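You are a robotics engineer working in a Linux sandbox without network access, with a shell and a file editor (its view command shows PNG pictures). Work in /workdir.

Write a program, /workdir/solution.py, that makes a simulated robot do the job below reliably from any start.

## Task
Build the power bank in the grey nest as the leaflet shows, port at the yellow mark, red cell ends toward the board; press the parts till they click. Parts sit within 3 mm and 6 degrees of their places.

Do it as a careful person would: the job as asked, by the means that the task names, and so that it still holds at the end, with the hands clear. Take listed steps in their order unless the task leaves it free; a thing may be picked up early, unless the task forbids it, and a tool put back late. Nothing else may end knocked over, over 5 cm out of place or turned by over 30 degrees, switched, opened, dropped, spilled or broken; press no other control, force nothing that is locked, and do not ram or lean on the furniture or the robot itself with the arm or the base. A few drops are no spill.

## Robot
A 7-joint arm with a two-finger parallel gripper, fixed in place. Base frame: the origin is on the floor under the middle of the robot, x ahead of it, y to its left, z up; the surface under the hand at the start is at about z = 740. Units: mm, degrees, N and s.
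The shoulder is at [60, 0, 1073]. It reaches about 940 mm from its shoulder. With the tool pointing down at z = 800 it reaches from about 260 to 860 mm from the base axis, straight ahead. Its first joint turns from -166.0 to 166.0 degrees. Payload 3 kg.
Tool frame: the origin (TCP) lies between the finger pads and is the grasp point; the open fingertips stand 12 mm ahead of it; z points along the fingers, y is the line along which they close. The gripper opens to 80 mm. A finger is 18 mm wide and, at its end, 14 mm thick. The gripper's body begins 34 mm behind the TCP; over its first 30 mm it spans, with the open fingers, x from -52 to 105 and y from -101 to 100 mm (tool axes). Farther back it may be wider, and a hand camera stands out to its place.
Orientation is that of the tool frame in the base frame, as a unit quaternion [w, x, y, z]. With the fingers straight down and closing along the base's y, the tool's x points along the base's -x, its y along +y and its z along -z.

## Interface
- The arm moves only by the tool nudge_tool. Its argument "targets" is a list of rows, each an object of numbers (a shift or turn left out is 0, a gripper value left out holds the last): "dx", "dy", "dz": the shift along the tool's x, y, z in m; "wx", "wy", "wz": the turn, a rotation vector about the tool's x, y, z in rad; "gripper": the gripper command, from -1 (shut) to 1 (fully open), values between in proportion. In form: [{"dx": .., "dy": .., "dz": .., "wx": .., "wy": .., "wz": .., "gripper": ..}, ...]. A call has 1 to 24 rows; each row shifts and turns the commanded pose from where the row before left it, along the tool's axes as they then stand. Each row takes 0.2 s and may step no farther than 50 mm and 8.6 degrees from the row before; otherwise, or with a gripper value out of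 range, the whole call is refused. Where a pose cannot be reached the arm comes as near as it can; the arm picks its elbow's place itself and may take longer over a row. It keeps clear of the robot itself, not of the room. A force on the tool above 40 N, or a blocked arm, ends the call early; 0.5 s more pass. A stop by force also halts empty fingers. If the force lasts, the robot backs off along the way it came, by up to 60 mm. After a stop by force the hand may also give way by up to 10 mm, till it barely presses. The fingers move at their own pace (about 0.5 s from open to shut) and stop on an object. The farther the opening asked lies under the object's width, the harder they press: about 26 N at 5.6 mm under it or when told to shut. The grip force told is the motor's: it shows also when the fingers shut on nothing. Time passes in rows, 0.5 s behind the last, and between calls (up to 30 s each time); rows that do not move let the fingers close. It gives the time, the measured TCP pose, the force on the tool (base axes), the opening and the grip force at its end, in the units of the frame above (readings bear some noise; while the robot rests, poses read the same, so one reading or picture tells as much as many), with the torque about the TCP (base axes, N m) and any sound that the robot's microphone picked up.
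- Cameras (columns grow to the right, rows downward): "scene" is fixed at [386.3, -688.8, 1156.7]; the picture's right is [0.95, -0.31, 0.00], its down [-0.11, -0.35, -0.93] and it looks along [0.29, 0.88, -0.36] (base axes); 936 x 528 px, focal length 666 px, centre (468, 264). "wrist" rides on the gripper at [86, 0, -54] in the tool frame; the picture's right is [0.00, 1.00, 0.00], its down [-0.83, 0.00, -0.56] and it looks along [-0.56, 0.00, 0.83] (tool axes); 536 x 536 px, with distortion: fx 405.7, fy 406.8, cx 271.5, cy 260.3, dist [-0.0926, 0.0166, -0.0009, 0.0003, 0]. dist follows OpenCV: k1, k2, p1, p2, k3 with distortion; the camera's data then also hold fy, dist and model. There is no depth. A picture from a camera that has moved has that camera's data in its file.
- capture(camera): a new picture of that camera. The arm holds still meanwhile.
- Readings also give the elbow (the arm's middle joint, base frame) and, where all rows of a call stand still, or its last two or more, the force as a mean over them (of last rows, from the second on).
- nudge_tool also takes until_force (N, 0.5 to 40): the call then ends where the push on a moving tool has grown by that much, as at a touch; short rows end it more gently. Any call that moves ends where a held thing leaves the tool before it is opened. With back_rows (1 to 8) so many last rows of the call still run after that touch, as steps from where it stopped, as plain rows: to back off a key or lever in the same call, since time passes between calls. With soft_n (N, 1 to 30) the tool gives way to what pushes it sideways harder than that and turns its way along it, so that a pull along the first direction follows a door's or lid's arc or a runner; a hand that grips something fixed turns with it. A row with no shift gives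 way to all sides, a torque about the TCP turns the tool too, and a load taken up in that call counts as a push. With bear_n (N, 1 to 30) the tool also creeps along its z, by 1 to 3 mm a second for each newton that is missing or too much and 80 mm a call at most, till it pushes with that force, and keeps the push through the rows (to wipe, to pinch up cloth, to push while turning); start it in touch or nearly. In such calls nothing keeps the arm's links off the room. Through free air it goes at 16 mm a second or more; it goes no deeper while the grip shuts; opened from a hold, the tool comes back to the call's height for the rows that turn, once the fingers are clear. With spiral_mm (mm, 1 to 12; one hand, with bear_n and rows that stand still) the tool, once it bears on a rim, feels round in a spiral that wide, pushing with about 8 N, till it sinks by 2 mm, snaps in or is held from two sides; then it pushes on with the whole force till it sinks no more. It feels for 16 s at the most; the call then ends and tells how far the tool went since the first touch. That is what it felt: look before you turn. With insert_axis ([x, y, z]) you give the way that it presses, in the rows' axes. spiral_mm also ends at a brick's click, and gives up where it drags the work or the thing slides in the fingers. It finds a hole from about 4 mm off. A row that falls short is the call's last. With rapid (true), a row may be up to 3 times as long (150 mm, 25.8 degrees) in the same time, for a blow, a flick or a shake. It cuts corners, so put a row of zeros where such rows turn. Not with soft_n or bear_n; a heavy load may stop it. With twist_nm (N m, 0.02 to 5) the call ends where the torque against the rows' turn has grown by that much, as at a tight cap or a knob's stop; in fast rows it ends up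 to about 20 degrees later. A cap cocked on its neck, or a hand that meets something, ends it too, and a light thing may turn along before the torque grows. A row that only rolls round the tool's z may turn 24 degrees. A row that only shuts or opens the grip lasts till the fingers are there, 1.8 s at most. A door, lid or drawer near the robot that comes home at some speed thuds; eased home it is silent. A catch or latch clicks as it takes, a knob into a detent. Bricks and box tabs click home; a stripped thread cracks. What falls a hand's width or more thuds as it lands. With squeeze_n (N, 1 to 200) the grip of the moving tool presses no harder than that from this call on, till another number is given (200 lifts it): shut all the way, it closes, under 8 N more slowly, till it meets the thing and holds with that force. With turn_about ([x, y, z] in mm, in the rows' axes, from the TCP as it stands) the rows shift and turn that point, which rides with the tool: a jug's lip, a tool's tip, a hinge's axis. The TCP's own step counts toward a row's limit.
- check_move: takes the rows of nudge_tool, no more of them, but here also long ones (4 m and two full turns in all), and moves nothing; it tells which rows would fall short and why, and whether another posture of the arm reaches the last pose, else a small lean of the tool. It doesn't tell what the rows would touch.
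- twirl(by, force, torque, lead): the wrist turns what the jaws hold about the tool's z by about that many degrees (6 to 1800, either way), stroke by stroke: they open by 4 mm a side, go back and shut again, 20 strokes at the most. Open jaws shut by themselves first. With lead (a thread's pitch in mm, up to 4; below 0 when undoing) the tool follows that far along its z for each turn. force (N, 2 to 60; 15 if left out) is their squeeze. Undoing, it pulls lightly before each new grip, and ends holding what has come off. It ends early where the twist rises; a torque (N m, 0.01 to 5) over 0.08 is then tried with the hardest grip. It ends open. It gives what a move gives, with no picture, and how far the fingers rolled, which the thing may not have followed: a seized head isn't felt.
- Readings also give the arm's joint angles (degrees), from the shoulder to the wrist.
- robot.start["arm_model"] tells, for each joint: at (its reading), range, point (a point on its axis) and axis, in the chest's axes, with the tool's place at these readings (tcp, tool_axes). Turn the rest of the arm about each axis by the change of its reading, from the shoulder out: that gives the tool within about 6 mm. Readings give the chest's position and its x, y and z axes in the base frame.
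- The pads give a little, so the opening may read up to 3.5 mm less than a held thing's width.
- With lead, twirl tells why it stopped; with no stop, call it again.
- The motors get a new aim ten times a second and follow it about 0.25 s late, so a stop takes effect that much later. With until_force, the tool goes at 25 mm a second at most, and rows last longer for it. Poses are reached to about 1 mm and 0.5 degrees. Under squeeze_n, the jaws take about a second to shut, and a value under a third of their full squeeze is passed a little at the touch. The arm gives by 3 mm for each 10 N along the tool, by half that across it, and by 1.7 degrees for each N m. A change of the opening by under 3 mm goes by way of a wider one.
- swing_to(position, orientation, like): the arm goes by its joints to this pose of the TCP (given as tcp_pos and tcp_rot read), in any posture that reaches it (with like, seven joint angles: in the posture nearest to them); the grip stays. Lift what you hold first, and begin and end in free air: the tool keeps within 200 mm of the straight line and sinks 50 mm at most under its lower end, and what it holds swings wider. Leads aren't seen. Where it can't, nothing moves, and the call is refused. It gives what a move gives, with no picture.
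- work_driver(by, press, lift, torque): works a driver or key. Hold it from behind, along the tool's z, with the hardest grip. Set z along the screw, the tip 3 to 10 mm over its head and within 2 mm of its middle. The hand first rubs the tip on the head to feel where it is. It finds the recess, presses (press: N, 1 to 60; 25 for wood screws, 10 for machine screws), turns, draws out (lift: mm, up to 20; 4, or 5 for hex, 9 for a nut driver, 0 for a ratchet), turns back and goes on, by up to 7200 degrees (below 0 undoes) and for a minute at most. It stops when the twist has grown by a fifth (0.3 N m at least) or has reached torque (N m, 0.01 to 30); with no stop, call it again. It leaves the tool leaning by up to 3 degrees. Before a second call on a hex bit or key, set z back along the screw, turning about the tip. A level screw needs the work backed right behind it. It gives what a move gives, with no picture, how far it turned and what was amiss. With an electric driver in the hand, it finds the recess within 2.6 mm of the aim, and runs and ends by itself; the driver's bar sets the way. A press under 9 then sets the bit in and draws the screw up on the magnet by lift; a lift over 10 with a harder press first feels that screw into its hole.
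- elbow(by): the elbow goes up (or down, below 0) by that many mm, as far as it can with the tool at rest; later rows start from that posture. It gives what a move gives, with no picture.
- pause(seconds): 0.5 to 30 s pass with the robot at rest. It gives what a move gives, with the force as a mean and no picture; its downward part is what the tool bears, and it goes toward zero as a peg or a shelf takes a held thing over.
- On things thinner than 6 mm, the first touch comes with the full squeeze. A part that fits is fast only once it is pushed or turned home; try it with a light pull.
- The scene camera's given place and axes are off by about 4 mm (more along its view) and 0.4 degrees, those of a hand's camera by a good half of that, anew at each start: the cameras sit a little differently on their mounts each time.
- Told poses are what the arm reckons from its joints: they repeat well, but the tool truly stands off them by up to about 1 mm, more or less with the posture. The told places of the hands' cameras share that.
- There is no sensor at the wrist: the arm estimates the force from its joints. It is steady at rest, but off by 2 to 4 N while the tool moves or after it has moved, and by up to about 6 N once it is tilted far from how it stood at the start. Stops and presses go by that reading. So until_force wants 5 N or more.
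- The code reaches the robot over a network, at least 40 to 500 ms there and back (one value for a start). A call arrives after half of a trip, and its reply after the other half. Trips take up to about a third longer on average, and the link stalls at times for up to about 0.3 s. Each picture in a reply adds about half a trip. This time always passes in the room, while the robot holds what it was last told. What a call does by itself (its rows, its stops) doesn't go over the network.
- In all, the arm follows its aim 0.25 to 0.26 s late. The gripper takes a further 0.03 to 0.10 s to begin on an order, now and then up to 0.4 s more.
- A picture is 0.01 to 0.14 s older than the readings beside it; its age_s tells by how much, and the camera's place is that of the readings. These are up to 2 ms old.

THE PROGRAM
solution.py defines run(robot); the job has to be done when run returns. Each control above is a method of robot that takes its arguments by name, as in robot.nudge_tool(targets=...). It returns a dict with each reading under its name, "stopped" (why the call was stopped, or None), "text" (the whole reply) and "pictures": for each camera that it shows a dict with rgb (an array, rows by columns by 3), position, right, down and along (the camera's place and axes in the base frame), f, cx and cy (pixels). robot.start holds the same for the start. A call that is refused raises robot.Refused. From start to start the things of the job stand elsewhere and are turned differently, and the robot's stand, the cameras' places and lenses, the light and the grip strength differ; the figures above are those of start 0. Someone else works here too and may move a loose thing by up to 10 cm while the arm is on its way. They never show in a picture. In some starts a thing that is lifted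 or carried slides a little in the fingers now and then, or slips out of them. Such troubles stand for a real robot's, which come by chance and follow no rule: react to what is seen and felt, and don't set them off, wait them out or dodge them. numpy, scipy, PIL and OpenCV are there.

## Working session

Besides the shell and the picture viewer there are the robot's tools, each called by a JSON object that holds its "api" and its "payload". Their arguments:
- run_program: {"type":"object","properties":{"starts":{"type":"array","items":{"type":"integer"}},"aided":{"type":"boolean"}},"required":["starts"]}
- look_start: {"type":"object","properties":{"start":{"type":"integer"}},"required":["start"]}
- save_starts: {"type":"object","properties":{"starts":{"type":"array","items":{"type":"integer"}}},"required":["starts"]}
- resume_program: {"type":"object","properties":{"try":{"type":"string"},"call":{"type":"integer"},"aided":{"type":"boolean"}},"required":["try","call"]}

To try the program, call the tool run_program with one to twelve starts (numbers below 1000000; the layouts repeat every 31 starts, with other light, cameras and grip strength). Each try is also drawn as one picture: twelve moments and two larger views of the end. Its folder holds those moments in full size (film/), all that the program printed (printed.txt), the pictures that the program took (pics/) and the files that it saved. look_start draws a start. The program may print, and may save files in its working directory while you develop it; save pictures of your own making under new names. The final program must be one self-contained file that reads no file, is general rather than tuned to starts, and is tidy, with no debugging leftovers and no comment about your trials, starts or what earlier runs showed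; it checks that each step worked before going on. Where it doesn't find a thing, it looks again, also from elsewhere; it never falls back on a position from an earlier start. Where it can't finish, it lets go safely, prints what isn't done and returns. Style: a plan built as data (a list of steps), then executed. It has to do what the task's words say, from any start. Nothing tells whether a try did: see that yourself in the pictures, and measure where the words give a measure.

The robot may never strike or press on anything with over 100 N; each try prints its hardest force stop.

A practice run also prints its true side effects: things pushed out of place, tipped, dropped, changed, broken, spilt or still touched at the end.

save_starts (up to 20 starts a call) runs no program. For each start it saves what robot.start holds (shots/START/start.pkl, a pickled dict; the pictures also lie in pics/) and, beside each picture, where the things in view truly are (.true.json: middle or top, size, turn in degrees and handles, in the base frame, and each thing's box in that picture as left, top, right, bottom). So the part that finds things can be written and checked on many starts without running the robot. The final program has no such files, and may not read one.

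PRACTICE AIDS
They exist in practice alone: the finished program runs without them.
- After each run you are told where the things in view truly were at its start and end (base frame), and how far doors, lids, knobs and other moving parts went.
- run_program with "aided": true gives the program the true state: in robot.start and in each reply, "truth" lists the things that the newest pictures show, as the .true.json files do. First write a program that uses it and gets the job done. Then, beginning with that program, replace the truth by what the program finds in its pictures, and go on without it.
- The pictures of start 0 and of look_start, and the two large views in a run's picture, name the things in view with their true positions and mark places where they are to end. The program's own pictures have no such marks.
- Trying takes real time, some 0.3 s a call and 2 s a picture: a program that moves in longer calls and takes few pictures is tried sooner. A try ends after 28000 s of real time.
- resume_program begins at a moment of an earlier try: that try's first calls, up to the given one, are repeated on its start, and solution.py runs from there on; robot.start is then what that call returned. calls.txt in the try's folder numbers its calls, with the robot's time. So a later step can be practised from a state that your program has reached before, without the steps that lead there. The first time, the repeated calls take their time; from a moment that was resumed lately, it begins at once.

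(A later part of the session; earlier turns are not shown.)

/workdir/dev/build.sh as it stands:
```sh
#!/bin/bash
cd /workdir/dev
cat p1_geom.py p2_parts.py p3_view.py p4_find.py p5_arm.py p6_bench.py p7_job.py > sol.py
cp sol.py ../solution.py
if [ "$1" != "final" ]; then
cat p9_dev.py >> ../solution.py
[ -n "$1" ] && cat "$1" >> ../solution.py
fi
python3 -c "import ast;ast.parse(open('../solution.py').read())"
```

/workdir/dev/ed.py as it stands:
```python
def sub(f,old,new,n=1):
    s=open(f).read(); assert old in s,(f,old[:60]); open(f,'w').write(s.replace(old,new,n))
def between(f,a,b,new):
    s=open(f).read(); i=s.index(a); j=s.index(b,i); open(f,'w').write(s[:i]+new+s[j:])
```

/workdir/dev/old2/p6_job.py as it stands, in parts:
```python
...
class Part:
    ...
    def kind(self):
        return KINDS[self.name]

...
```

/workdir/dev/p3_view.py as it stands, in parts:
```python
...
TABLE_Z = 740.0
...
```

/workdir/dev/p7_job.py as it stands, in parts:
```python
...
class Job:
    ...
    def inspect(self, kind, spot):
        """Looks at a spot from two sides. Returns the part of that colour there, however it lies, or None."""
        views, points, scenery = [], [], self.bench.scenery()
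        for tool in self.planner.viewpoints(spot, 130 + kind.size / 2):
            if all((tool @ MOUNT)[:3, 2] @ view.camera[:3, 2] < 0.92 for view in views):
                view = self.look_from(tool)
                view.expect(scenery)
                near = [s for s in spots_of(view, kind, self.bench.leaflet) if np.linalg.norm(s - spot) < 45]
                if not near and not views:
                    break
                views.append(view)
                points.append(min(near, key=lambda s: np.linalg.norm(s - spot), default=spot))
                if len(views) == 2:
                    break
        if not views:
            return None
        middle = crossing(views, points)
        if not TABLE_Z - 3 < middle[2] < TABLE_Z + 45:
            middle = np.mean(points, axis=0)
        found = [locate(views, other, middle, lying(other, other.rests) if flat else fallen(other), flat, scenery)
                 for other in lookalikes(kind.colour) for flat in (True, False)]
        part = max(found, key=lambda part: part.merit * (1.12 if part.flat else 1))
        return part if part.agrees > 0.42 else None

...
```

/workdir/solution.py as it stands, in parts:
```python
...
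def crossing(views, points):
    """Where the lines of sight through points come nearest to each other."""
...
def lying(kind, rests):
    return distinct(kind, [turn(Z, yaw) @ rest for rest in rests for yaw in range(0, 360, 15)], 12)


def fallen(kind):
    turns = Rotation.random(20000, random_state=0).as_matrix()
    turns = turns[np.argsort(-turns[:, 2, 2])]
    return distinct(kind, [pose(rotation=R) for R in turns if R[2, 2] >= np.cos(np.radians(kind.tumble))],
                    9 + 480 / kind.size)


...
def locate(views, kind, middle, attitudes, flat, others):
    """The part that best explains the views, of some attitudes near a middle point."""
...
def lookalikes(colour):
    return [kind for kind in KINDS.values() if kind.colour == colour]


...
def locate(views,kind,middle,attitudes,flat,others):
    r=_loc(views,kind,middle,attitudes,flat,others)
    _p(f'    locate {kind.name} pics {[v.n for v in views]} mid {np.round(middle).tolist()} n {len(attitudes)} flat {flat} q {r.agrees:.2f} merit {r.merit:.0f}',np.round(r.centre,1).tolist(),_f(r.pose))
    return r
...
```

```bash
cd /workdir/dev && cat p5_arm.py p6_bench.py
```

```text
# ---------------------------------------------------------------- the arm

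YAW_RANGE = (-108, 198)
LONGEST_REACH = 716.0


def attitude(yaw, lean=(0, 0)):
    """The tool pointing down, turned by yaw and then leant by a level rotation vector."""
    return twist([0, 0, 0, *lean, 0]) @ turn(Z, yaw) @ DOWN


def lean_of(tool):
    axis = np.cross(-Z, tool[:3, 2])
    return unit(axis)[:2] * np.degrees(np.arctan2(np.linalg.norm(axis), -tool[2, 2]))


class Arm:
    def __init__(self, robot):
        self.robot = robot
        self.shoulder = np.array(robot.start["chest position"]) + robot.start["arm_model"]["point"][1]
        self.camera_error = np.eye(4)
        self.bias = np.zeros(3)
        self.clicks = 0
        self.note(robot.start)
        self.view_of(robot.start["pictures"]["wrist"])

    def note(self, reply):
        w, x, y, z = reply["tcp_rot"]
        self.told = np.array(reply["tcp_pos"])
        self.tool = pose(self.told + self.bias, Rotation.from_quat([x, y, z, w]).as_matrix())
        self.opening, self.stopped = reply["opening"], reply["stopped"]
        self.listen(reply)

    def listen(self, reply):
        self.clicks += any(sound in str(reply.get("heard")) for sound in ("snap", "click"))

    def view_of(self, picture):
        view = View(picture)
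        self.tool = view.tool = view.told @ inv(MOUNT)
        self.bias = self.tool[:3, 3] - self.told
        view.camera = view.told @ self.camera_error
        view.hand = fingers(self.tool, self.opening)
        return view

    def look(self):
        reply = self.robot.capture(camera="wrist")
        self.listen(reply)
        return self.view_of(reply["pictures"]["wrist"])

    def bearing(self, position):
        x, y = position[:2] - self.shoulder[:2]
        return np.degrees(np.arctan2(y, x))

    def wrist_turn(self, tool):
        """The tool's yaw against the direction in which the arm stretches."""
        yaw = heading(inv(attitude(0, lean_of(tool)) @ inv(DOWN)) @ tool @ inv(DOWN))
        return wrap(yaw - self.bearing(tool[:3, 3]) - 45) + 45

    def stretch(self, tool):
        """Distance from the shoulder to the wrist."""
        offset = tool[:3, 3] - 207 * tool[:3, 2] - self.shoulder
        along = offset @ tool[:3, 2]
        return np.hypot(along, np.sqrt(offset @ offset - along ** 2) - 88)

    def reaches(self, tool, spare=0.0):
        outward = unit((tool[:3, 3] - self.shoulder) * [1, 1, 0])
        return (280 < self.stretch(tool) < LONGEST_REACH - spare and tool[:3, 2] @ outward > -0.64
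                and YAW_RANGE[0] + spare < self.wrist_turn(tool) < YAW_RANGE[1] - spare)

    def between(self, a, b, step=45.0):
        """Poses from a to b, turning the way that the wrist can."""
        yaws = [self.wrist_turn(T) + self.bearing(T[:3, 3]) for T in (a, b)]
        first, last = [np.r_[T[:3, 3], yaw, lean_of(T)] for T, yaw in zip((a, b), yaws)]
        change = last - first
        count = max(np.linalg.norm(change[:3]) / step, (abs(change[3]) + np.linalg.norm(change[4:])) / 8, 1)
        return [pose(v[:3]) @ attitude(v[3], v[4:]) for v in np.linspace(first, last, int(np.ceil(count)) + 1)[1:]]

    def follow(self, poses, opening=None, still=3, **options):
        """Goes through the poses; tells whether nothing stopped it."""
        rows = []
        for a, b in zip([self.tool] + poses, poses):
            v = untwist(inv(a) @ b)
            rows.append(dict(zip(("dx", "dy", "dz", "wx", "wy", "wz"),
                                 map(float, np.r_[v[:3] / 1000, np.radians(v[3:])]))))
        rows += [{"dx": 0.0} for _ in range(still)]
        if opening is not None:
            rows[0]["gripper"] = float(np.clip(opening / 40 - 1, -1, 1))
        for i in range(0, len(rows), 24):
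            self.note(self.robot.nudge_tool(targets=rows[i:i + 24], **options))
            if self.stopped:
                return False
        return True

    def move(self, goal, step=45.0, **options):
        return self.follow(self.between(self.tool, goal, step), **options)

    def trim(self, goal, tolerance):
        """Corrects what the arm's friction leaves of a move, in damped steps."""
        for _ in range(5):
            error = untwist(inv(self.tool @ shift(z=TIP)) @ goal @ shift(z=TIP))
            level = (self.tool[:3, :3] @ error[:3]) * [1, 1, 0.4]
            if np.linalg.norm(level) < tolerance and np.abs(error[3:]).max() < 0.5:
                break
            share = 0.6 if np.linalg.norm(error[:3]) < 2 else 1.0
            if not self.move(self.tool @ twist(share * untwist(inv(self.tool) @ goal)), still=2):
                return False
        return True

    def grip(self, opening):
        self.follow([], opening, still=4)


# ---------------------------------------------------------------- what is known of the table

def distance(points, obstacles):
    """Least distance of points from the (bodies, pose) in obstacles."""
    least = np.inf
    for bodies, T in obstacles:
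        local = apply(inv(T), points)
        for body in bodies:
            near = local[((local - body.centre) ** 2).sum(1) < (body.radius + 15) ** 2]
            if len(near):
                least = min(least, (near @ body.planes[:, :3].T + body.planes[:, 3]).max(1).min())
    return least


def as_obstacles(scene):
    return [([body for body, _ in shape.bodies], T) for shape, T in scene]


class Bench:
    def __init__(self):
        self.home = self.nest = None    # the nest as first measured, and as the arm finds it now
        self.base = None                # the frame of the lower shell in the nest
        self.leaflet, self.clutter, self.views = [], [], []
        self.loose = []                 # parts
        self.fitted = {}                # the seat of each step that is done
        self.snags = []                 # where the fingertips have met something unseen

    def parts(self, without=None):
        return ([(step.kind, self.base @ seat) for step, seat in self.fitted.items()]
                + [(part.kind, part.pose) for part in self.loose if part is not without])

    def scenery(self, without=None):
        return [(NEST, self.nest)] + [(kind.shape, T) for kind, T in self.parts(without)]

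    def obstacles(self, without=None):
        return [(kind.solids, T) for kind, T in self.parts(without)] + as_obstacles([(NEST, self.nest)]) + self.clutter

    def roof(self):
        """The height above which the hand and its load can cross the table."""
        return max([TABLE_Z + 29] + [apply(T, kind.shape.corners)[:, 2].max() + 4 for kind, T in self.parts()])

    def clear_of_leaflet(self, points):
        return distance(points, as_obstacles(self.leaflet)) > 4.5

    def pending(self):
        return [step for step in PLAN if step not in self.fitted]

    def free_seats(self, step):
        return [seat for seat in step.seats if not any(seat is taken for taken in self.fitted.values())]

    def seat_of(self, part, step):
        """The seat in which a part stands ready to be pressed, or None."""
        middle = pose(part.kind.shape.centre)
        for seat, S in product(self.free_seats(step), part.kind.symmetries):
            error = untwist(inv(self.base @ seat @ middle) @ part.pose @ S @ middle)
            if np.linalg.norm(error[:2]) < 2.5 and error[2] < step.proud + 2.5 and np.linalg.norm(error[3:]) < 15:
                return seat
        return None

    def bare(self, points):
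        """Tells whether points of the table have been seen empty and nothing is known to lie there now."""
        seen = np.zeros(len(points), bool)
        for view, table in self.views:
            pixels = np.clip(np.round(view.project(points)), 0, view.size - 1).astype(int)
            seen |= table[pixels[:, 1], pixels[:, 0]]
        return seen.mean() > 0.97 and distance(points + 3 * Z, self.obstacles()) > 2.5

    def add(self, part):
        """Notes a loose part, in place of what was thought to lie there."""
        shape = part.kind.shape
        reach = np.maximum(0.6 * (shape.high - shape.low), 14)
        self.loose = [other for other in self.loose if other.kind.colour != part.kind.colour
                      or (np.abs(apply(inv(part.pose), other.centre) - shape.centre) > reach).any()] + [part]

    def take_stock(self, views):
        """Notes the loose parts, the bare table and the low holders in views from afar."""
        self.views = [(view, colour_mask(view, "table")) for view in views]
        for colour in dict.fromkeys(kind.colour for kind in KINDS.values()):
            kinds, scenery = lookalikes(colour), self.scenery()
            found = [locate([view], kind, spot, lying(kind, kind.rests[:1]), True, scenery)
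                     for view in views for spot in spots_of(view, kinds[0], scenery + self.leaflet) for kind in kinds]
            for part in sorted(found, key=lambda part: part.merit):
                if part.agrees > 0.45:
                    self.add(part)
        for view in views:
            for colour, height in (("white", 9.0), ("black", 7.0)):
                for outline in blobs(view, colour, TABLE_Z + height, 700, 7000, self.scenery() + self.leaflet):
                    hull = cv2.convexHull(outline)[:, 0]
                    corners = np.vstack([np.c_[hull, np.full(len(hull), TABLE_Z + z)] for z in (0, height)])
                    self.clutter.append((solid(corners), LEVEL))

    def measure(self, part, prior, views, reaches):
        """Refines a loose part's pose; tells whether the newest view still shows it there."""
        kind, others = part.kind, self.scenery(part) + self.leaflet
        spread = (5, 5, 0.6, 0.3, 0.3, 8) if part.flat else (5, 5, 0.8, 1.5, 1.5, 8)
        T, agrees = fit_part(views, kind, prior, spread, others, reaches=reaches, start=part.pose)
        if len(views) > 1:
            agrees = fit(views[-1:], kind.shape, T, [0.3] * 6, others, reaches=(3, 2))[1]
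        there = agrees > (0.15 if len(views) > 1 else max(0.3, 0.5 * part.agrees))
        if there:
            part.pose = T
        return there

    def measure_build(self, view, held):
        """Corrects the nest for the arm's present posture, and the shell for its play in the nest."""
        parts = [(step.kind.shape, seat) for step, seat in self.fitted.items()]
        T, agrees = fit([view], NEST, self.home, (1.5, 1.5, 0.5, 0.2, 0.2, 0.5),
                        [(shape, self.base @ seat) for shape, seat in parts] + held, reaches=(5, 3, 2), start=self.nest)
        if agrees > 0.4:
            self.base, self.nest = T @ inv(self.nest) @ self.base, T
        if parts:
            T, agrees = fit([view], merged(parts), self.nest @ SHELL_IN_NEST, (0.6, 0.6, 0.2, 0.1, 0.1, 0.4),
                            [(NEST, self.nest)] + held, reaches=(4, 3, 2), start=self.base)
            if agrees > 0.4:
                self.base = T


# ---------------------------------------------------------------- choosing poses for the hand

PITCHES = {angle: turn(Y, angle) for angle in range(-52, 53, 4)}
ROLLS = {angle: turn(X, angle) for angle in range(-16, 17, 4)}


@dataclass
class Grasp:
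    grip: Grip
    tool: np.ndarray    # in the part's frame
    opening: float      # on the way in

    def in_hand(self):
        """The part's pose in the tool once the pads have centred it and turned it square."""
        T = inv(self.tool)
        point, axis = apply(T, self.grip.point), T[:3, :3] @ self.grip.axis
        swing = np.cross(axis * np.sign(axis[1]), Y)
        swing = turn(unit(swing), np.degrees(np.arcsin(np.linalg.norm(swing))))
        return pose(point * [1, 0, 1]) @ swing @ pose(-point) @ T


def release_pose(kind, rest, grip, in_hand, most_tip=24):
    """The tool's pose over the origin from which a held part comes to lie as in rest, or None.

    The part may tip and sink the last bit by itself, unless it is top-heavy and is to stand upright.
    """
    hold = min((rest @ S @ inv(in_hand) for S in kind.symmetries), key=lambda T: T[2, 2])
    points = hand_points(min(80, grip.width + 8))
    delicate = kind.top_heavy and rest is kind.rests[0]
    for tip, sink in [(0, 0)] if delicate else product(range(0, most_tip + 1, 8), (0, 5)):
        T = twist([0, 0, 0, *-tip * unit(lean_of(hold)), 0]) @ hold
        T = raised(T, sink - lowest(T @ in_hand, kind.corners))
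        if T[2, 2] < -0.62 and lowest(T, points) > 0.3:
            return T
    return None


class Planner:
    def __init__(self, arm, bench):
        self.arm, self.bench = arm, bench

    def viewpoints(self, point, range_, turns=(0, 45, -45, 90, -90, 170), tilts=(0, -15, 12, -30)):
        """Free poses from which the camera sees a point in the middle of its picture."""
        points = hand_points(80)
        for extra, tilt, angle in product((0, 40, 90, 160), tilts, turns):
            R = turn(Z, self.arm.bearing(point) + angle) @ turn(Y, -tilt) @ DOWN
            tool = pose(point - apply(R @ MOUNT, Z * (range_ + extra))) @ R
            hand = apply(tool, points)
            if self.arm.reaches(tool, 10) and hand[:, 2].min() > TABLE_Z + 45 and self.bench.clear_of_leaflet(hand):
                yield tool

    def approaches(self, part, skews):
        """Poses of the tool that put the pads on a part: (cost, grip, pose, whether it is square to the part).

        A skew turns the pads about the upright, away from the part's sides; they turn it square as they close.
        """
        kind = part.kind
        for grip, skew, side in product(kind.grips, skews, (1, -1)):
            axis = part.pose[:3, :3] @ grip.axis
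            if kind.round_about == 0 and grip.axis[0] == 0:
                axis = unit(np.cross(Z, part.pose[:3, 0]))
                grip = replace(grip, axis=part.pose[:3, :3].T @ axis)
            if abs(axis[2]) > 0.7:
                continue
            across = side * apply(turn(Z, skew), axis)
            down = unit(across * across[2] - Z)
            level = pose(apply(part.pose, grip.point), np.c_[np.cross(across, down), across, down])
            cost = grip.cost + 60 * abs(axis[2]) + abs(self.arm.wrist_turn(level) - 45) / 60 + abs(skew)
            for pitch, pitched in PITCHES.items():
                x, _, z = part.pose[:3, :3].T @ (level @ pitched)[:3, 2] * 0.9999
                askew = np.degrees(abs(np.arcsin(x)) if kind.round_about == 0 else np.arccos(-z))
                for roll, rolled in ROLLS.items():
                    if grip.width * abs(rolled[1, 2]) < 10:
                        yield (cost + 0.4 * abs(pitch) + 0.6 * askew + 2.5 * abs(roll), grip,
                               level @ rolled @ pitched, abs(roll) <= 4 and not skew)

    def grasps(self, part, tries=None, margin=1.5, skews=(0,)):
        """Ways to take a part that keep margin mm off other things, the plainest first."""
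        kind, others = part.kind, self.bench.obstacles(part) + self.bench.snags
        floor = lowest(part.pose, kind.corners) if part.flat else TABLE_Z
        for _, grip, aimed, square in sorted(self.approaches(part, skews), key=lambda option: option[0])[:tries]:
            aimed, grip = aimed @ shift(z=grip.bite - TIP), replace(grip, fitting=grip.fitting and square)
            if not self.arm.reaches(aimed, 6):
                continue
            for room in (26, 18) if any(skews) else (12, 7):
                opening = min(80, grip.width + room)
                points = hand_points(opening)
                lift = max(0, floor + 1 - lowest(aimed, points))
                if lift > 7 * abs(aimed[2, 0]):
                    continue
                tool = aimed @ shift(lift and lift / aimed[2, 0])
                hand, grasp = apply(tool, points), Grasp(grip, inv(part.pose) @ tool, opening)
                if (self.bench.clear_of_leaflet(hand) and distance(hand, [(kind.solids, part.pose)]) > 0.5
                        and min(distance(hand - back * tool[:3, 2], others) for back in (0, 15)) > margin
                        and distance(hand_points(grip.width + 1), [(kind.solids, grasp.in_hand())]) > 0):
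                    yield grasp
                    break

    def skewed_grasp(self, part):
        """A grasp that turns a part on the table, where it has room for that, or None."""
        others = self.bench.obstacles(part) + as_obstacles(self.bench.leaflet)
        body = part.kind.shape.hull_points(5)
        return next((grasp for grasp in self.grasps(part, skews=(15, -15, 28, -28, 40, -40))
                     if distance(apply(part.pose @ grasp.tool @ grasp.in_hand(), body), others) > 0), None)

    def useful_grasp(self, part, step, tries=None):
        """A grasp by which a part can be fitted, or else be laid down more handily than it lies; or None."""
        kind, seen = part.kind, []
        for grasp in islice(self.grasps(part, tries), 60):
            if self.seating(step, grasp.grip, grasp.in_hand()):
                return grasp
            seen.append(grasp)
        present = np.argmax([max((rest @ S)[2, :3] @ part.pose[2, :3] for S in kind.symmetries) for rest in kind.rests])
        return next((grasp for tip, grasp, rest in product((8, 16), seen, kind.rests[:present])
                     if release_pose(kind, rest, grasp.grip, grasp.in_hand(), tip) is not None), None)

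    def dragging(self, part):
        """How to slide a part to where it can be grasped: (pose of the shut hand on its top, shift), or None."""
        arm, bench, shape = self.arm, self.bench, part.kind.shape
        others = bench.obstacles(part) + as_obstacles(bench.leaflet)
        body = apply(part.pose, shape.hull_points(5))
        top, points = np.r_[part.centre[:2], body[:, 2].max()], hand_points(0)
        bearing, middle = arm.bearing(top), arm.shoulder[:2] + [500, 0]
        tools = [pose(top) @ attitude(bearing + yaw, -lean * turn(Z, bearing)[:2, 1]) @ shift(z=-TIP)
                 for lean in (0, 10, 20, 30) for yaw in (0, 30, -30, 60, -60, 90, -90)]
        ways = [length * turn(Z, angle)[:3, 0] for length in (35, 60, 90, 125) for angle in range(0, 360, 10)]
        for way in sorted(ways, key=lambda way: np.linalg.norm(way) + np.linalg.norm((top + way)[:2] - middle) / 2):
            stages = np.linspace(0.2 * way, way, 9)
            if (any(distance(body + stage, others) < 1.5 for stage in stages)
                    or len(list(self.grasps(replace(part, pose=pose(way) @ part.pose), 200))) < 8):
                continue
            for tool in tools:
                hand = apply(tool, points)
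                if all(arm.reaches(pose(stage) @ tool, 6) and distance(hand + stage, others) > 1.5
                       and bench.clear_of_leaflet(hand + stage) for stage in (0 * way, *stages)):
                    return tool, way
        return None

    def seating(self, step, grip, in_hand):
        """How a part held like this gets to its seat: (its pose there, height at which to let go), or None."""
        if not grip.fitting:
            return None
        kind, seat = step.kind, self.bench.free_seats(step)[0]
        tools = [self.bench.base @ seat @ S @ inv(in_hand) for S in kind.symmetries]
        leans = np.array([np.linalg.norm(lean_of(T)) for T in tools])
        costs = leans + [abs(self.arm.wrist_turn(T) - 80) / 40 for T in tools]
        points, obstacles = hand_points(grip.width + RELEASE), self.bench.obstacles()
        for k in np.argsort(costs)[:8]:
            hand = apply(tools[k], points)
            if leans[k] < 30 and self.arm.reaches(tools[k], 2) and self.bench.clear_of_leaflet(hand):
                for height in np.arange(0, kind.gap + 0.1, 0.5):
                    if distance(hand + height * Z, obstacles) > 0.3:
                        return seat @ kind.symmetries[k], height
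        return None

    def room_to_open(self, tool, grip):
        """How much wider than the held part the fingers can open there."""
        return next((room for room in (16, 8) if distance(apply(tool, hand_points(min(80, grip.width + room))),
                                                          self.bench.obstacles()) > 1), RELEASE)

    def parking(self, step, grip, in_hand):
        """A pose over the table in which to let go of the held part, so as to take it in a better way, or None."""
        arm, bench, kind = self.arm, self.bench, step.kind
        ring = np.vstack([lathe(0, 0, [(r, TABLE_Z)], 24) for r in np.arange(5, kind.size / 2 + 36, 8)])
        spots = [arm.shoulder[:2] + r * turn(Z, a)[:2, 0] for r in range(440, 721, 35) for a in range(-32, 45, 4)]
        spots = sorted((spot for spot in spots if bench.bare(ring + [*spot, 0])),
                       key=lambda spot: np.linalg.norm(spot - arm.tool[:2, 3]))
        points, obstacles, last_resort = hand_points(min(80, grip.width + 8)), bench.obstacles(), None

        def free(tool):
            hand = apply(tool, points)
            return arm.reaches(tool, 12) and distance(hand, obstacles) > 3 and bench.clear_of_leaflet(hand)

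        for rest in kind.rests:
            hold = release_pose(kind, rest, grip, in_hand)
            if hold is None:
                continue
            places = (shift(*spot, TABLE_Z) @ turn(Z, heading(arm.tool) - heading(hold) + angle)
                      for spot in spots[::2] for angle in sorted(range(-160, 181, 20), key=abs))
            for place in islice((place for place in places if free(place @ hold)), 60):
                if self.useful_grasp(Part(kind, place @ rest), step, 400):
                    return place @ hold @ in_hand
                if last_resort is None:
                    last_resort = place @ hold @ in_hand
        if last_resort is None:
            plumb = attitude(heading(arm.tool @ inv(DOWN)))
            plumb = raised(plumb, TABLE_Z - min(lowest(plumb @ in_hand, kind.corners), lowest(plumb, points) - 1))
            return next((shift(*spot) @ plumb @ in_hand for spot in spots if free(shift(*spot) @ plumb)), None)
        return last_resort
```

```bash
cd /workdir/dev && cat > _e.py <<'EOF'
from ed import sub
sub('p7_job.py', '''        middle = crossing(views, points)
        if not TABLE_Z - 3 < middle[2] < TABLE_Z + 45:
            middle = np.mean(points, axis=0)
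        found = [locate(views, other, middle, lying(other, other.rests) if flat else fallen(other), flat, scenery)
                 for other in lookalikes(kind.colour) for flat in (True, False)]
''', '''        low, high = np.mean(points, axis=0), crossing(views, points)
        if not TABLE_Z - 3 < high[2] < TABLE_Z + 45:
            high = low
        found = [part for other in lookalikes(kind.colour)
                 for part in (locate(views, other, low, lying(other, other.rests), True, scenery),
                              locate(views, other, high, fallen(other), False, scenery))]
''')
EOF
python3 _e.py && ./build.sh final && awk 'length>120' ../solution.py; wc ../solution.py; grep -n "truth\|debug\|DEV\|open(" ../solution.py; python3 -m pyflakes ../solution.py 2>&1 | head; cat p3_view.py
```

```text
 1622  9735 79644 ../solution.py
1181:    def room_to_open(self, tool, grip):
1509:        self.let_go(self.planner.room_to_open(raised(arm.tool, -2), self.grip))
python3.13: No module named pyflakes
# ---------------------------------------------------------------- pictures

TABLE_Z = 740.0
TABLE_COLOUR = np.array([65.0, 88.0, 108.0])
CHROMA = np.eye(3) - 0.8 / 3


def sample(image, pixels):
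    p = pixels.astype(np.float32)
    return cv2.remap(image, p[..., 0], p[..., 1], cv2.INTER_LINEAR, borderMode=cv2.BORDER_REPLICATE)


def tone(colours):
    level = colours.mean(-1, keepdims=True) + 15
    return np.concatenate([(colours + 15) / level, 0.35 * np.log(level)], axis=-1)


def unlikeness(a, b):
    return np.minimum(np.linalg.norm(tone(a) - tone(b), axis=-1), 0.45)


class View:
    """A picture without lens distortion, balanced so that the table has its usual colour."""

    def __init__(self, picture):
        rgb = picture["rgb"]
        self.f = picture["f"]
        self.size = np.array(rgb.shape[1::-1]) + 40
        self.middle = self.size / 2
        lens = np.array([[self.f, 0, picture["cx"]], [0, picture.get("fy", self.f), picture["cy"]], [0, 0, 1]])
        ideal = np.array([[self.f, 0, self.middle[0]], [0, self.f, self.middle[1]], [0, 0, 1]])
        u, v = cv2.initUndistortRectifyMap(lens, np.array(picture.get("dist", np.zeros(5))), None, ideal,
                                           tuple(map(int, self.size)), cv2.CV_32FC1)
        self.valid = (u > 1) & (v > 1) & (u < rgb.shape[1] - 2) & (v < rgb.shape[0] - 2)
        self.valid[[0, -1]] = self.valid[:, [0, -1]] = False
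        image = cv2.remap(rgb.astype(np.float32), u, v, cv2.INTER_CUBIC, borderMode=cv2.BORDER_REPLICATE)
        r, g, b = cv2.blur(image, (5, 5))[::4, ::4].reshape(-1, 3).T
        table = (b > 1.25 * r) & (g > 1.12 * r) & (b > 1.03 * g) & (b > 35)
        if table.sum() > 300:
            image *= (TABLE_COLOUR / [np.median(c[table]) for c in (r, g, b)]).astype(np.float32)
        self.image = cv2.GaussianBlur(np.maximum(image, 0), (0, 0), 0.6)
        axes = Rotation.from_matrix(np.c_[picture["right"], picture["down"], picture["along"]]).as_matrix()
        self.told = pose(picture["position"], axes)
        self.camera = self.told
        self.hand = []
        self.surprise = unlikeness(self.image, TABLE_COLOUR).astype(np.float32)

    def project(self, points):
        p = apply(inv(self.camera), points)
        return self.f * p[..., :2] / np.maximum(p[..., 2:], 1e-3) + self.middle

    def rays(self, pixels):
        return np.c_[(pixels - self.middle) / self.f, np.ones(len(pixels))] @ self.camera[:3, :3].T

    def on_level(self, pixels, z):
        rays = self.rays(np.atleast_2d(pixels))
        return self.camera[:3, 3] + rays * ((z - self.camera[2, 3]) / np.minimum(rays[:, 2:], -1e-3))

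    def inside(self, pixels):
        p = np.clip(np.round(pixels), 0, self.size - 1).astype(int)
        return self.valid[p[..., 1], p[..., 0]]

    def covered(self, scene, rim):
        """Mask of the pixels that the (shape, pose) in scene take up, widened by rim pixels."""
        mask = np.zeros(self.valid.shape, np.uint8)
        for shape, T in scene:
            for body, _ in shape.bodies:
                corners = apply(T, body.corners)
                corners = corners[apply(inv(self.camera), corners)[:, 2] > 10]
                if len(corners) > 2:
                    cv2.fillConvexPoly(mask, cv2.convexHull(self.project(corners).astype(np.int32)), 1)
        return cv2.dilate(mask, np.ones((rim, rim), np.uint8)) > 0

    def render(self, scene, pixels):
        """Depth, expected colour and number of the (shape, pose) in scene seen at pixels; the hand comes last."""
        rays = self.rays(pixels)
        depth, owner = np.full(len(rays), 1e6), np.full(len(rays), -1)
        colour = np.tile(TABLE_COLOUR, (len(rays), 1))
        for k, (shape, T) in enumerate(list(scene) + self.hand):
            d, c = shape.trace(apply(inv(T), self.camera[:3, 3]), rays @ T[:3, :3])
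            hit = d < depth
            depth[hit], colour[hit], owner[hit] = d[hit], c[hit], k
        return depth, colour, owner

    def expect(self, scene):
        """Notes how unlike the known scene each pixel is."""
        grid = np.stack(np.meshgrid(*[np.arange(0.5, n, 2) for n in self.size]), -1)
        colour = self.render(scene, grid.reshape(-1, 2))[1].reshape(*grid.shape[:2], 3)
        backdrop = cv2.resize(colour, tuple(map(int, self.size)), interpolation=cv2.INTER_LINEAR)
        self.surprise = unlikeness(self.image, backdrop).astype(np.float32)


class Outline:
    """The edges of a shape that stand out in a view, with the step in colour expected across each."""

    def __init__(self, view, shape, T, others=(), clearance=2.0):
        distance = np.linalg.norm(apply(T, shape.centre) - view.camera[:3, 3])
        pairs, share = shape.edge_points(2.5 * distance / view.f)
        a, b = shape.corners[pairs[:, 0]], shape.corners[pairs[:, 1]]
        points = a + share[:, None] * (b - a)
        world = apply(T, points)
        pixels = view.project(world)
        along = view.project(apply(T, points + 0.05 * unit(b - a))) - pixels
        normals = unit(along)[:, ::-1] * [1, -1]
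        depth = apply(inv(view.camera), world)[:, 2]
        i = np.flatnonzero(view.inside(pixels) & (depth > 20))
        scene = [(shape, T), *others]

        def sides(offset):
            both = np.vstack([pixels[i] - offset * normals[i], pixels[i] + offset * normals[i]])
            return [x.reshape(2, len(i), *x.shape[1:]) for x in view.render(scene, both)]

        d, c, owner = sides(0.08)
        step = (c[1] - c[0]) @ CHROMA
        keep = ((np.abs(d - depth[i]) < 1.5) & (owner == 0)).any(0) & (np.linalg.norm(step, axis=1) > 7)
        i, c, step = i[keep], c[:, keep], step[keep]
        _, wide, _ = sides(clearance)
        keep = np.linalg.norm((wide - c) @ CHROMA, axis=2).max(0) < 0.5 * np.linalg.norm(step, axis=1)
        i = i[keep]
        self.view, self.step = view, step[keep]
        self.points, self.normals, self.pairs, self.share = points[i], normals[i], pairs[i], share[i]

    def search(self, T, reach):
        """Finds each edge within reach pixels of where the pose T puts it."""
        pixels = self.view.project(apply(T, self.points))
        offsets = np.arange(-reach - 1.5, reach + 1.51, 0.5)
        across = pixels[:, None] + offsets[None, :, None] * self.normals[:, None]
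        side = self.normals[:, None, ::-1] * [1, -1]
        profile = sum(sample(self.view.image, across + k * side) for k in (-1, 0, 1)) / 3
        change = (profile[:, 4:] - profile[:, :-4]) @ CHROMA
        size = np.linalg.norm(self.step, axis=1)
        slope = np.einsum("nkc,nc->nk", change, self.step / size[:, None])
        likeness = slope / (np.linalg.norm(change, axis=2) + 1e-6)
        mid = slope[:, 1:-1]
        peak = (mid >= slope[:, :-2]) & (mid > slope[:, 2:]) & (likeness[:, 1:-1] > 0.6)
        strength = np.minimum(mid / size[:, None], 0.6)
        merit = np.where(peak, strength * (1 - 0.5 * (offsets[3:-3] / reach) ** 2), 0)
        n, k = np.arange(len(pixels)), merit.argmax(1)
        left, top, right = slope[n, k], slope[n, k + 1], slope[n, k + 2]
        found = offsets[k + 3] + 0.25 * np.clip((right - left) / (2 * top - left - right + 1e-6), -1, 1)
        self.targets = pixels + found[:, None] * self.normals
        seen = (merit[n, k] > 0.1) & (top > 2.5) & self.view.inside(self.targets)
        self.weights = seen * np.clip(top / 15, 0.3, 1)

    def errors(self, T):
        return ((self.view.project(apply(T, self.points)) - self.targets) * self.normals).sum(1)
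```

{"api": "run_program", "payload": {"starts": [100,101,102,103,104,105,106,107,108,109,110,111], "aided": false}}

```text
start 100: the program ran to its end; ended at 524 s after 278 calls; force stops 0; side effects: none; picture: runs/044_start100/film.png
truly, at the start (base frame, mm): lower shell middle [577.0, 343.0, 749.0], turned 67.0 degrees; circuit board middle [545.0, 214.0, 746.0], turned -160.0 degrees; battery cell middle [723.0, 327.0, 750.0], turned -165.0 degrees; battery cell middle [807.0, 472.0, 751.0], turned 114.0 degrees; display module middle [620.0, 25.0, 747.0], turned 171.0 degrees; upper shell middle [754.0, -151.0, 749.0], turned 173.0 degrees; push button middle [731.0, -7.0, 747.0], turned 171.0 degrees; small parts holder middle [640.0, -110.0, 744.0], turned -90.0 degrees
truly, at the end (base frame, mm): lower shell middle [680.0, 190.0, 759.0], turned -90.0 degrees; display module middle [680.0, 158.0, 766.0], turned -90.0 degrees; upper shell middle [680.0, 190.0, 769.0], turned -90.0 degrees; push button middle [663.0, 159.0, 776.0], turned -144.0 degrees; small parts holder middle [640.0, -110.0, 744.0], turned -90.0 degrees; cell rest middle [661.0, 468.0, 743.0], turned -74.0 degrees; power bank leaflet middle [953.0, 201.0, 873.0], turned -92.0 degrees
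lower shell into the nest: stopped in row 7: the held thing left the tool; the commanded pose is now the measured one
The power bank is built.

start 101: the program ran to its end; ended at 468 s after 245 calls; force stops 0; side effects: none; picture: runs/044_start101/film.png
truly, at the start (base frame, mm): lower shell middle [489.0, 332.0, 749.0], turned -21.0 degrees; circuit board middle [541.0, 80.0, 746.0], turned 80.0 degrees; battery cell middle [628.0, 279.0, 750.0], turned 176.0 degrees; battery cell middle [767.0, 274.0, 750.0], turned 133.0 degrees; display module middle [787.0, 117.0, 747.0], turned 169.0 degrees; upper shell middle [840.0, -172.0, 749.0], turned 10.0 degrees; push button middle [789.0, -56.0, 747.0], turned 85.0 degrees; small parts holder middle [640.0, -160.0, 744.0], turned -90.0 degrees
truly, at the end (base frame, mm): lower shell middle [680.0, 140.0, 759.0], turned -90.0 degrees; display module middle [681.0, 107.0, 766.0], turned -89.0 degrees; upper shell middle [680.0, 140.0, 769.0], turned -90.0 degrees; push button middle [664.0, 108.0, 776.0], turned 140.0 degrees; small parts holder middle [640.0, -160.0, 744.0], turned -90.0 degrees; cell rest middle [755.0, 360.0, 743.0], turned -90.0 degrees; power bank leaflet middle [957.0, 224.0, 873.0], turned -92.0 degrees
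The power bank is built.

start 102: the program ran to its end; ended at 707 s after 359 calls; force stops 0; side effects: none; picture: runs/044_start102/film.png
truly, at the start (base frame, mm): lower shell middle [494.0, -136.0, 749.0], turned 108.0 degrees; circuit board middle [592.0, -279.0, 746.0], turned 5.0 degrees; battery cell middle [815.0, 165.0, 750.0], turned 175.0 degrees; battery cell middle [752.0, 13.0, 754.0], turned -78.0 degrees; display module middle [594.0, -366.0, 747.0], turned -66.0 degrees; upper shell middle [769.0, -278.0, 749.0], turned -125.0 degrees; push button middle [865.0, -346.0, 747.0], turned -171.0 degrees; cell rest middle [729.0, 8.0, 743.0], turned -78.0 degrees
truly, at the end (base frame, mm): lower shell middle [680.0, -160.0, 759.0], turned -90.0 degrees; display module middle [680.0, -194.0, 766.0], turned 90.0 degrees; upper shell middle [680.0, -160.0, 769.0], turned -90.0 degrees; push button middle [664.0, -192.0, 776.0], turned 90.0 degrees; cell rest middle [729.0, 8.0, 743.0], turned -78.0 degrees; power bank leaflet middle [953.0, -88.0, 873.0], turned -87.0 degrees; small parts holder middle [640.0, -460.0, 744.0], turned -90.0 degrees
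push button: stopped in row 18: the held thing left the tool; the commanded pose is now the measured one
push button: the button is no longer where it was
The power bank is built.

start 103: the program ran to its end; ended at 687 s after 377 calls; force stops 0; side effects: none; picture: runs/044_start103/film.png
truly, at the start (base frame, mm): lower shell middle [667.0, 498.0, 749.0], turned -71.0 degrees; circuit board middle [614.0, 85.0, 746.0], turned -167.0 degrees; battery cell middle [688.0, 296.0, 750.0], turned 24.0 degrees; battery cell middle [810.0, 324.0, 750.0], turned 176.0 degrees; display module middle [677.0, -30.0, 747.0], turned -84.0 degrees; upper shell middle [582.0, 191.0, 749.0], turned -24.0 degrees; push button middle [812.0, -233.0, 747.0], turned 146.0 degrees; small parts holder middle [690.0, -110.0, 744.0], turned -90.0 degrees
truly, at the end (base frame, mm): lower shell middle [730.0, 190.0, 759.0], turned -90.0 degrees; display module middle [730.0, 157.0, 766.0], turned -90.0 degrees; upper shell middle [730.0, 190.0, 769.0], turned -90.0 degrees; push button middle [714.0, 158.0, 776.0], turned -173.0 degrees; small parts holder middle [690.0, -110.0, 744.0], turned -90.0 degrees; cell rest middle [805.0, 410.0, 743.0], turned -90.0 degrees; power bank leaflet middle [1000.0, 300.0, 873.0], turned -83.0 degrees
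lower shell into the nest: stopped in row 6: the held thing left the tool; the commanded pose is now the measured one
lower shell into the nest: the lower shell is no longer where it was
upper shell: stopped in row 4: the held thing left the tool; the commanded pose is now the measured one
The power bank is built.

start 104: the program ran to its end; ended at 576 s after 313 calls; force stops 0; side effects: none; picture: runs/044_start104/film.png
truly, at the start (base frame, mm): lower shell middle [532.0, 426.0, 749.0], turned 38.0 degrees; circuit board middle [549.0, 209.0, 746.0], turned -138.0 degrees; battery cell middle [583.0, 309.0, 750.0], turned -17.0 degrees; battery cell middle [779.0, 194.0, 750.0], turned -107.0 degrees; display module middle [505.0, -30.0, 747.0], turned -96.0 degrees; upper shell middle [734.0, 22.0, 749.0], turned 45.0 degrees; push button middle [824.0, -23.0, 747.0], turned 101.0 degrees; small parts holder middle [640.0, -110.0, 744.0], turned -90.0 degrees
truly, at the end (base frame, mm): lower shell middle [680.0, 190.0, 759.0], turned -90.0 degrees; display module middle [680.0, 157.0, 766.0], turned -90.0 degrees; upper shell middle [680.0, 190.0, 770.0], turned -90.0 degrees; push button middle [664.0, 159.0, 777.0], turned 146.0 degrees; small parts holder middle [640.0, -110.0, 744.0], turned -90.0 degrees; cell rest middle [755.0, 410.0, 743.0], turned -90.0 degrees; power bank leaflet middle [935.0, 244.0, 873.0], turned -95.0 degrees
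display module: stopped in row 14: the held thing left the tool; the commanded pose is now the measured one
The power bank is built.

start 105: the program ran to its end; ended at 533 s after 264 calls; force stops 0; side effects: none; picture: runs/044_start105/film.png
truly, at the start (base frame, mm): lower shell middle [482.0, 184.0, 749.0], turned -47.0 degrees; circuit board middle [557.0, 75.0, 746.0], turned -53.0 degrees; battery cell middle [764.0, 204.0, 750.0], turned -27.0 degrees; battery cell middle [713.0, 507.0, 750.0], turned -124.0 degrees; display module middle [650.0, 4.0, 747.0], turned -152.0 degrees; upper shell middle [566.0, -52.0, 749.0], turned 80.0 degrees; push button middle [827.0, -74.0, 747.0], turned -4.0 degrees; small parts holder middle [640.0, -160.0, 744.0], turned -90.0 degrees
truly, at the end (base frame, mm): lower shell middle [679.0, 139.0, 759.0], turned -90.0 degrees; display module middle [679.0, 106.0, 766.0], turned -90.0 degrees; upper shell middle [679.0, 139.0, 769.0], turned -90.0 degrees; push button middle [663.0, 108.0, 776.0], turned 52.0 degrees; cell rest middle [790.0, 271.0, 743.0], turned -65.0 degrees; small parts holder middle [640.0, -160.0, 744.0], turned -90.0 degrees; power bank leaflet middle [982.0, 90.0, 873.0], turned -92.0 degrees
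second cell: the cell is no longer where it was
The power bank is built.

start 106: the program ran to its end; ended at 778 s after 414 calls; force stops 0; side effects: none; picture: runs/044_start106/film.png
truly, at the start (base frame, mm): lower shell middle [561.0, 116.0, 749.0], turned -160.0 degrees; circuit board middle [788.0, -84.0, 746.0], turned 24.0 degrees; battery cell middle [816.0, 228.0, 750.0], turned 133.0 degrees; battery cell middle [674.0, 124.0, 750.0], turned -104.0 degrees; display module middle [547.0, -33.0, 747.0], turned 146.0 degrees; upper shell middle [589.0, -156.0, 749.0], turned 90.0 degrees; push button middle [479.0, -26.0, 747.0], turned -41.0 degrees; small parts holder middle [640.0, -360.0, 744.0], turned -90.0 degrees
truly, at the end (base frame, mm): lower shell middle [680.0, -61.0, 759.0], turned -90.0 degrees; display module middle [681.0, -94.0, 766.0], turned -90.0 degrees; upper shell middle [680.0, -61.0, 769.0], turned -90.0 degrees; push button middle [664.0, -92.0, 776.0], turned 145.0 degrees; cell rest middle [755.0, 160.0, 743.0], turned -90.0 degrees; small parts holder middle [640.0, -360.0, 744.0], turned -90.0 degrees; power bank leaflet middle [946.0, -148.0, 873.0], turned -95.0 degrees
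second cell: stopped in row 14: the held thing left the tool; the commanded pose is now the measured one
upper shell: the upper shell is no longer where it was
upper shell: stopped in row 4: the held thing left the tool; the commanded pose is now the measured one
push button: stopped in row 1: the held thing left the tool; the commanded pose is now the measured one
push button: the button has left the hand
The power bank is built.

start 107: the program ran to its end; ended at 477 s after 278 calls; force stops 0; side effects: none; picture: runs/044_start107/film.png
truly, at the start (base frame, mm): lower shell middle [800.0, 187.0, 749.0], turned -88.0 degrees; circuit board middle [568.0, -64.0, 746.0], turned -23.0 degrees; battery cell middle [553.0, 326.0, 750.0], turned -22.0 degrees; battery cell middle [814.0, 298.0, 750.0], turned 13.0 degrees; display module middle [620.0, -57.0, 747.0], turned 93.0 degrees; upper shell middle [804.0, -120.0, 749.0], turned 77.0 degrees; push button middle [568.0, -117.0, 747.0], turned -66.0 degrees; small parts holder middle [640.0, -160.0, 744.0], turned -90.0 degrees
truly, at the end (base frame, mm): lower shell middle [681.0, 140.0, 759.0], turned -90.0 degrees; display module middle [680.0, 107.0, 766.0], turned 90.0 degrees; upper shell middle [681.0, 140.0, 769.0], turned -90.0 degrees; push button middle [664.0, 108.0, 776.0], turned -7.0 degrees; small parts holder middle [640.0, -160.0, 744.0], turned -90.0 degrees; cell rest middle [755.0, 360.0, 743.0], turned -90.0 degrees; power bank leaflet middle [978.0, 139.0, 873.0], turned -90.0 degrees
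The power bank is built.

start 108: the program ran to its end; ended at 585 s after 305 calls; force stops 0; side effects: none; picture: runs/044_start108/film.png
truly, at the start (base frame, mm): lower shell middle [532.0, 143.0, 749.0], turned -148.0 degrees; circuit board middle [607.0, -65.0, 746.0], turned 44.0 degrees; battery cell middle [762.0, 220.0, 750.0], turned 108.0 degrees; battery cell middle [725.0, 302.0, 750.0], turned 171.0 degrees; display module middle [888.0, -110.0, 747.0], turned 115.0 degrees; upper shell middle [758.0, -86.0, 749.0], turned -139.0 degrees; push button middle [666.0, -17.0, 747.0], turned 131.0 degrees; small parts holder middle [640.0, -160.0, 744.0], turned -90.0 degrees
truly, at the end (base frame, mm): lower shell middle [680.0, 139.0, 759.0], turned -90.0 degrees; display module middle [680.0, 107.0, 766.0], turned 90.0 degrees; upper shell middle [681.0, 139.0, 769.0], turned -90.0 degrees; push button middle [664.0, 108.0, 776.0], turned -160.0 degrees; small parts holder middle [640.0, -160.0, 744.0], turned -90.0 degrees; cell rest middle [755.0, 360.0, 743.0], turned -90.0 degrees; power bank leaflet middle [975.0, 169.0, 873.0], turned -88.0 degrees
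lower shell into the nest: stopped in row 11: the held thing left the tool; the commanded pose is now the measured one
The power bank is built.

start 109: the program ran to its end; ended at 544 s after 295 calls; force stops 0; side effects: none; picture: runs/044_start109/film.png
truly, at the start (base frame, mm): lower shell middle [545.0, 207.0, 749.0], turned -100.0 degrees; circuit board middle [571.0, 62.0, 746.0], turned -163.0 degrees; battery cell middle [676.0, 393.0, 754.0], turned -122.0 degrees; battery cell middle [714.0, 369.0, 754.0], turned -122.0 degrees; display module middle [528.0, -195.0, 747.0], turned -134.0 degrees; upper shell middle [780.0, -81.0, 749.0], turned -127.0 degrees; push button middle [615.0, 184.0, 747.0], turned 112.0 degrees; cell rest middle [695.0, 381.0, 743.0], turned -122.0 degrees
truly, at the end (base frame, mm): lower shell middle [680.0, 140.0, 759.0], turned -90.0 degrees; display module middle [680.0, 106.0, 766.0], turned -90.0 degrees; upper shell middle [680.0, 139.0, 769.0], turned -90.0 degrees; push button middle [664.0, 108.0, 776.0], turned -175.0 degrees; small parts holder middle [640.0, -160.0, 744.0], turned -90.0 degrees; cell rest middle [695.0, 381.0, 743.0], turned -122.0 degrees; power bank leaflet middle [975.0, 114.0, 873.0], turned -88.0 degrees
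circuit board: the board has left the hand
upper shell: stopped in row 2: the held thing left the tool; the commanded pose is now the measured one
The power bank is built.

start 110: the program ran to its end; ended at 535 s after 297 calls; force stops 0; side effects: none; picture: runs/044_start110/film.png
truly, at the start (base frame, mm): lower shell middle [630.0, 333.0, 749.0], turned 128.0 degrees; circuit board middle [661.0, -24.0, 746.0], turned 166.0 degrees; battery cell middle [816.0, 248.0, 750.0], turned -24.0 degrees; battery cell middle [716.0, 479.0, 750.0], turned 146.0 degrees; display module middle [787.0, 86.0, 747.0], turned -7.0 degrees; upper shell middle [843.0, -162.0, 749.0], turned 94.0 degrees; push button middle [739.0, 24.0, 747.0], turned 149.0 degrees; cell rest middle [755.0, 360.0, 743.0], turned -90.0 degrees
truly, at the end (base frame, mm): lower shell middle [680.0, 140.0, 759.0], turned -90.0 degrees; display module middle [681.0, 108.0, 766.0], turned 89.0 degrees; upper shell middle [680.0, 140.0, 769.0], turned -90.0 degrees; push button middle [664.0, 108.0, 776.0], turned -166.0 degrees; small parts holder middle [640.0, -160.0, 744.0], turned -90.0 degrees; cell rest middle [755.0, 360.0, 743.0], turned -90.0 degrees; power bank leaflet middle [967.0, 155.0, 873.0], turned -90.0 degrees
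The power bank is built.

start 111: the program ran to its end; ended at 508 s after 267 calls; force stops 0; side effects: none; picture: runs/044_start111/film.png
truly, at the start (base frame, mm): lower shell middle [590.0, 22.0, 749.0], turned -22.0 degrees; circuit board middle [674.0, -99.0, 746.0], turned 109.0 degrees; battery cell middle [642.0, 228.0, 750.0], turned 20.0 degrees; battery cell middle [839.0, 219.0, 750.0], turned 70.0 degrees; display module middle [795.0, -26.0, 747.0], turned -127.0 degrees; upper shell middle [486.0, -155.0, 749.0], turned -137.0 degrees; push button middle [761.0, -278.0, 747.0], turned 61.0 degrees; small parts holder middle [690.0, -210.0, 744.0], turned -90.0 degrees
truly, at the end (base frame, mm): lower shell middle [730.0, 89.0, 759.0], turned -90.0 degrees; display module middle [730.0, 57.0, 766.0], turned -91.0 degrees; upper shell middle [730.0, 89.0, 769.0], turned -90.0 degrees; push button middle [714.0, 58.0, 776.0], turned 161.0 degrees; small parts holder middle [690.0, -210.0, 744.0], turned -90.0 degrees; cell rest middle [805.0, 310.0, 743.0], turned -90.0 degrees; power bank leaflet middle [1015.0, -1.0, 873.0], turned -88.0 degrees
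The power bank is built.
```

View /workdir/runs/044_start104/film.png

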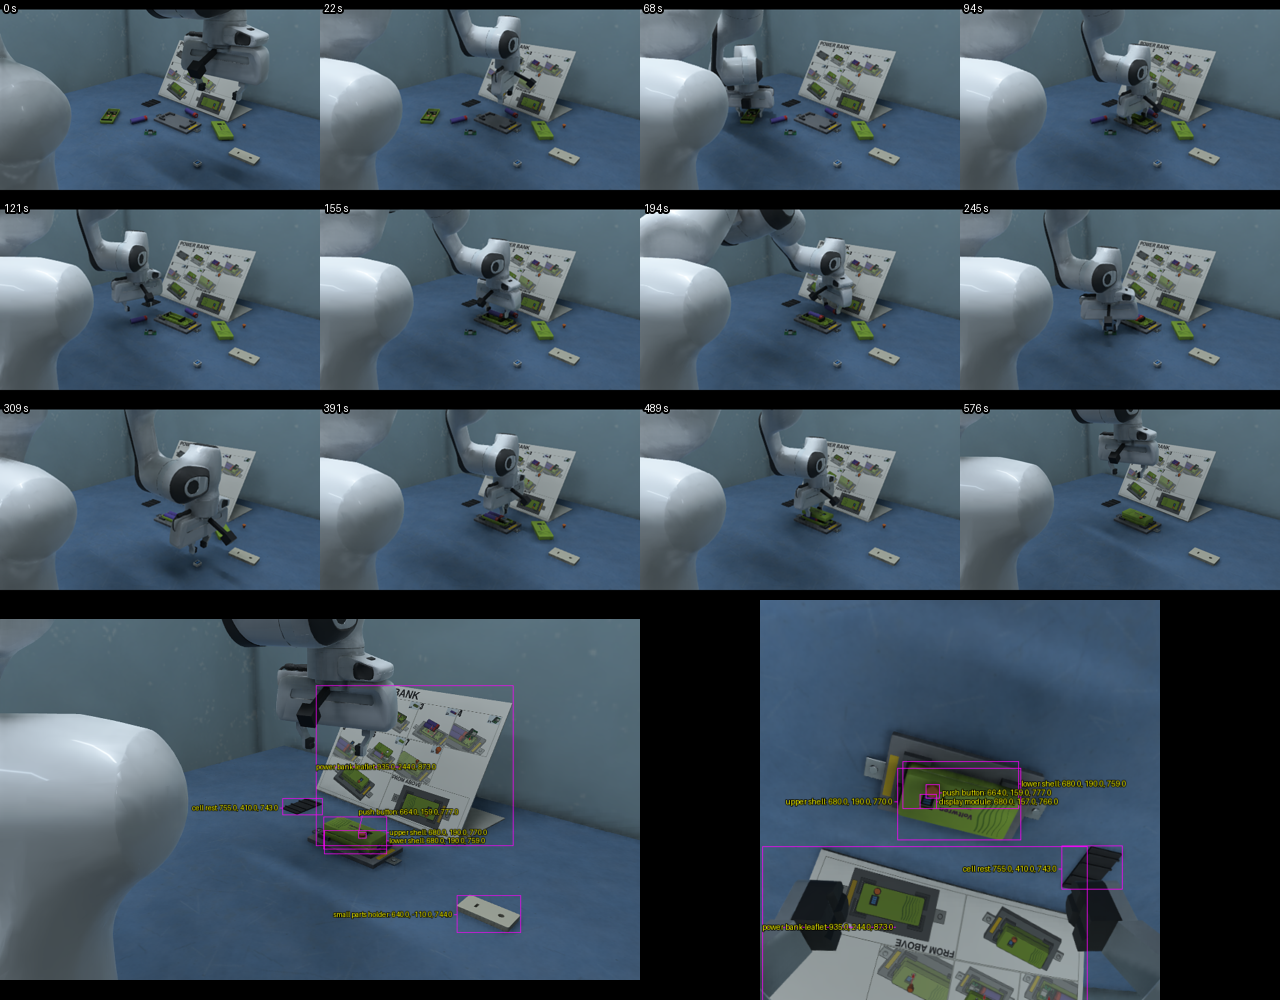

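```bash
cd /workdir/runs/044_start104 && ls . film | head -40; ls pics | wc -l; ls pics | tail -8; head -5 calls.txt; grep -n -i "click\|snap\|thud" calls.txt | head -20; tail -30 calls.txt | cut -c1-220
```

```text
.:
calls.txt
film
film.png
pics
printed.txt
solution.py

film:
00_0s.png
01_22s.png
02_68s.png
03_94s.png
04_121s.png
05_155s.png
06_194s.png
07_245s.png
08_309s.png
09_391s.png
10_489s.png
11_576s.png
196
334_wrist.json
334_wrist.png
337_wrist.json
337_wrist.png
346_wrist.json
346_wrist.png
354_wrist.json
354_wrist.png
1 2.5 s nudge_tool
2 2.6 s capture
3 5.2 s nudge_tool
4 5.4 s capture
5 8.1 s nudge_tool
284 529.1 s capture
285 531.1 s nudge_tool
286 532.4 s nudge_tool
287 532.6 s capture
288 534.4 s nudge_tool
289 534.6 s capture
290 536.6 s nudge_tool
291 538.0 s nudge_tool
292 541.8 s nudge_tool
293 542.0 s capture
294 544.4 s nudge_tool
295 544.5 s capture
296 546.4 s nudge_tool
297 547.7 s nudge_tool
298 549.0 s nudge_tool
299 550.3 s nudge_tool
300 551.6 s nudge_tool
301 554.7 s nudge_tool
302 556.4 s nudge_tool
303 558.4 s nudge_tool
304 558.6 s capture
305 560.4 s nudge_tool
306 562.3 s nudge_tool
307 563.6 s nudge_tool
308 566.1 s nudge_tool
309 568.2 s nudge_tool
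310 571.6 s nudge_tool
311 571.8 s capture
312 574.1 s nudge_tool
313 576.4 s nudge_tool
```

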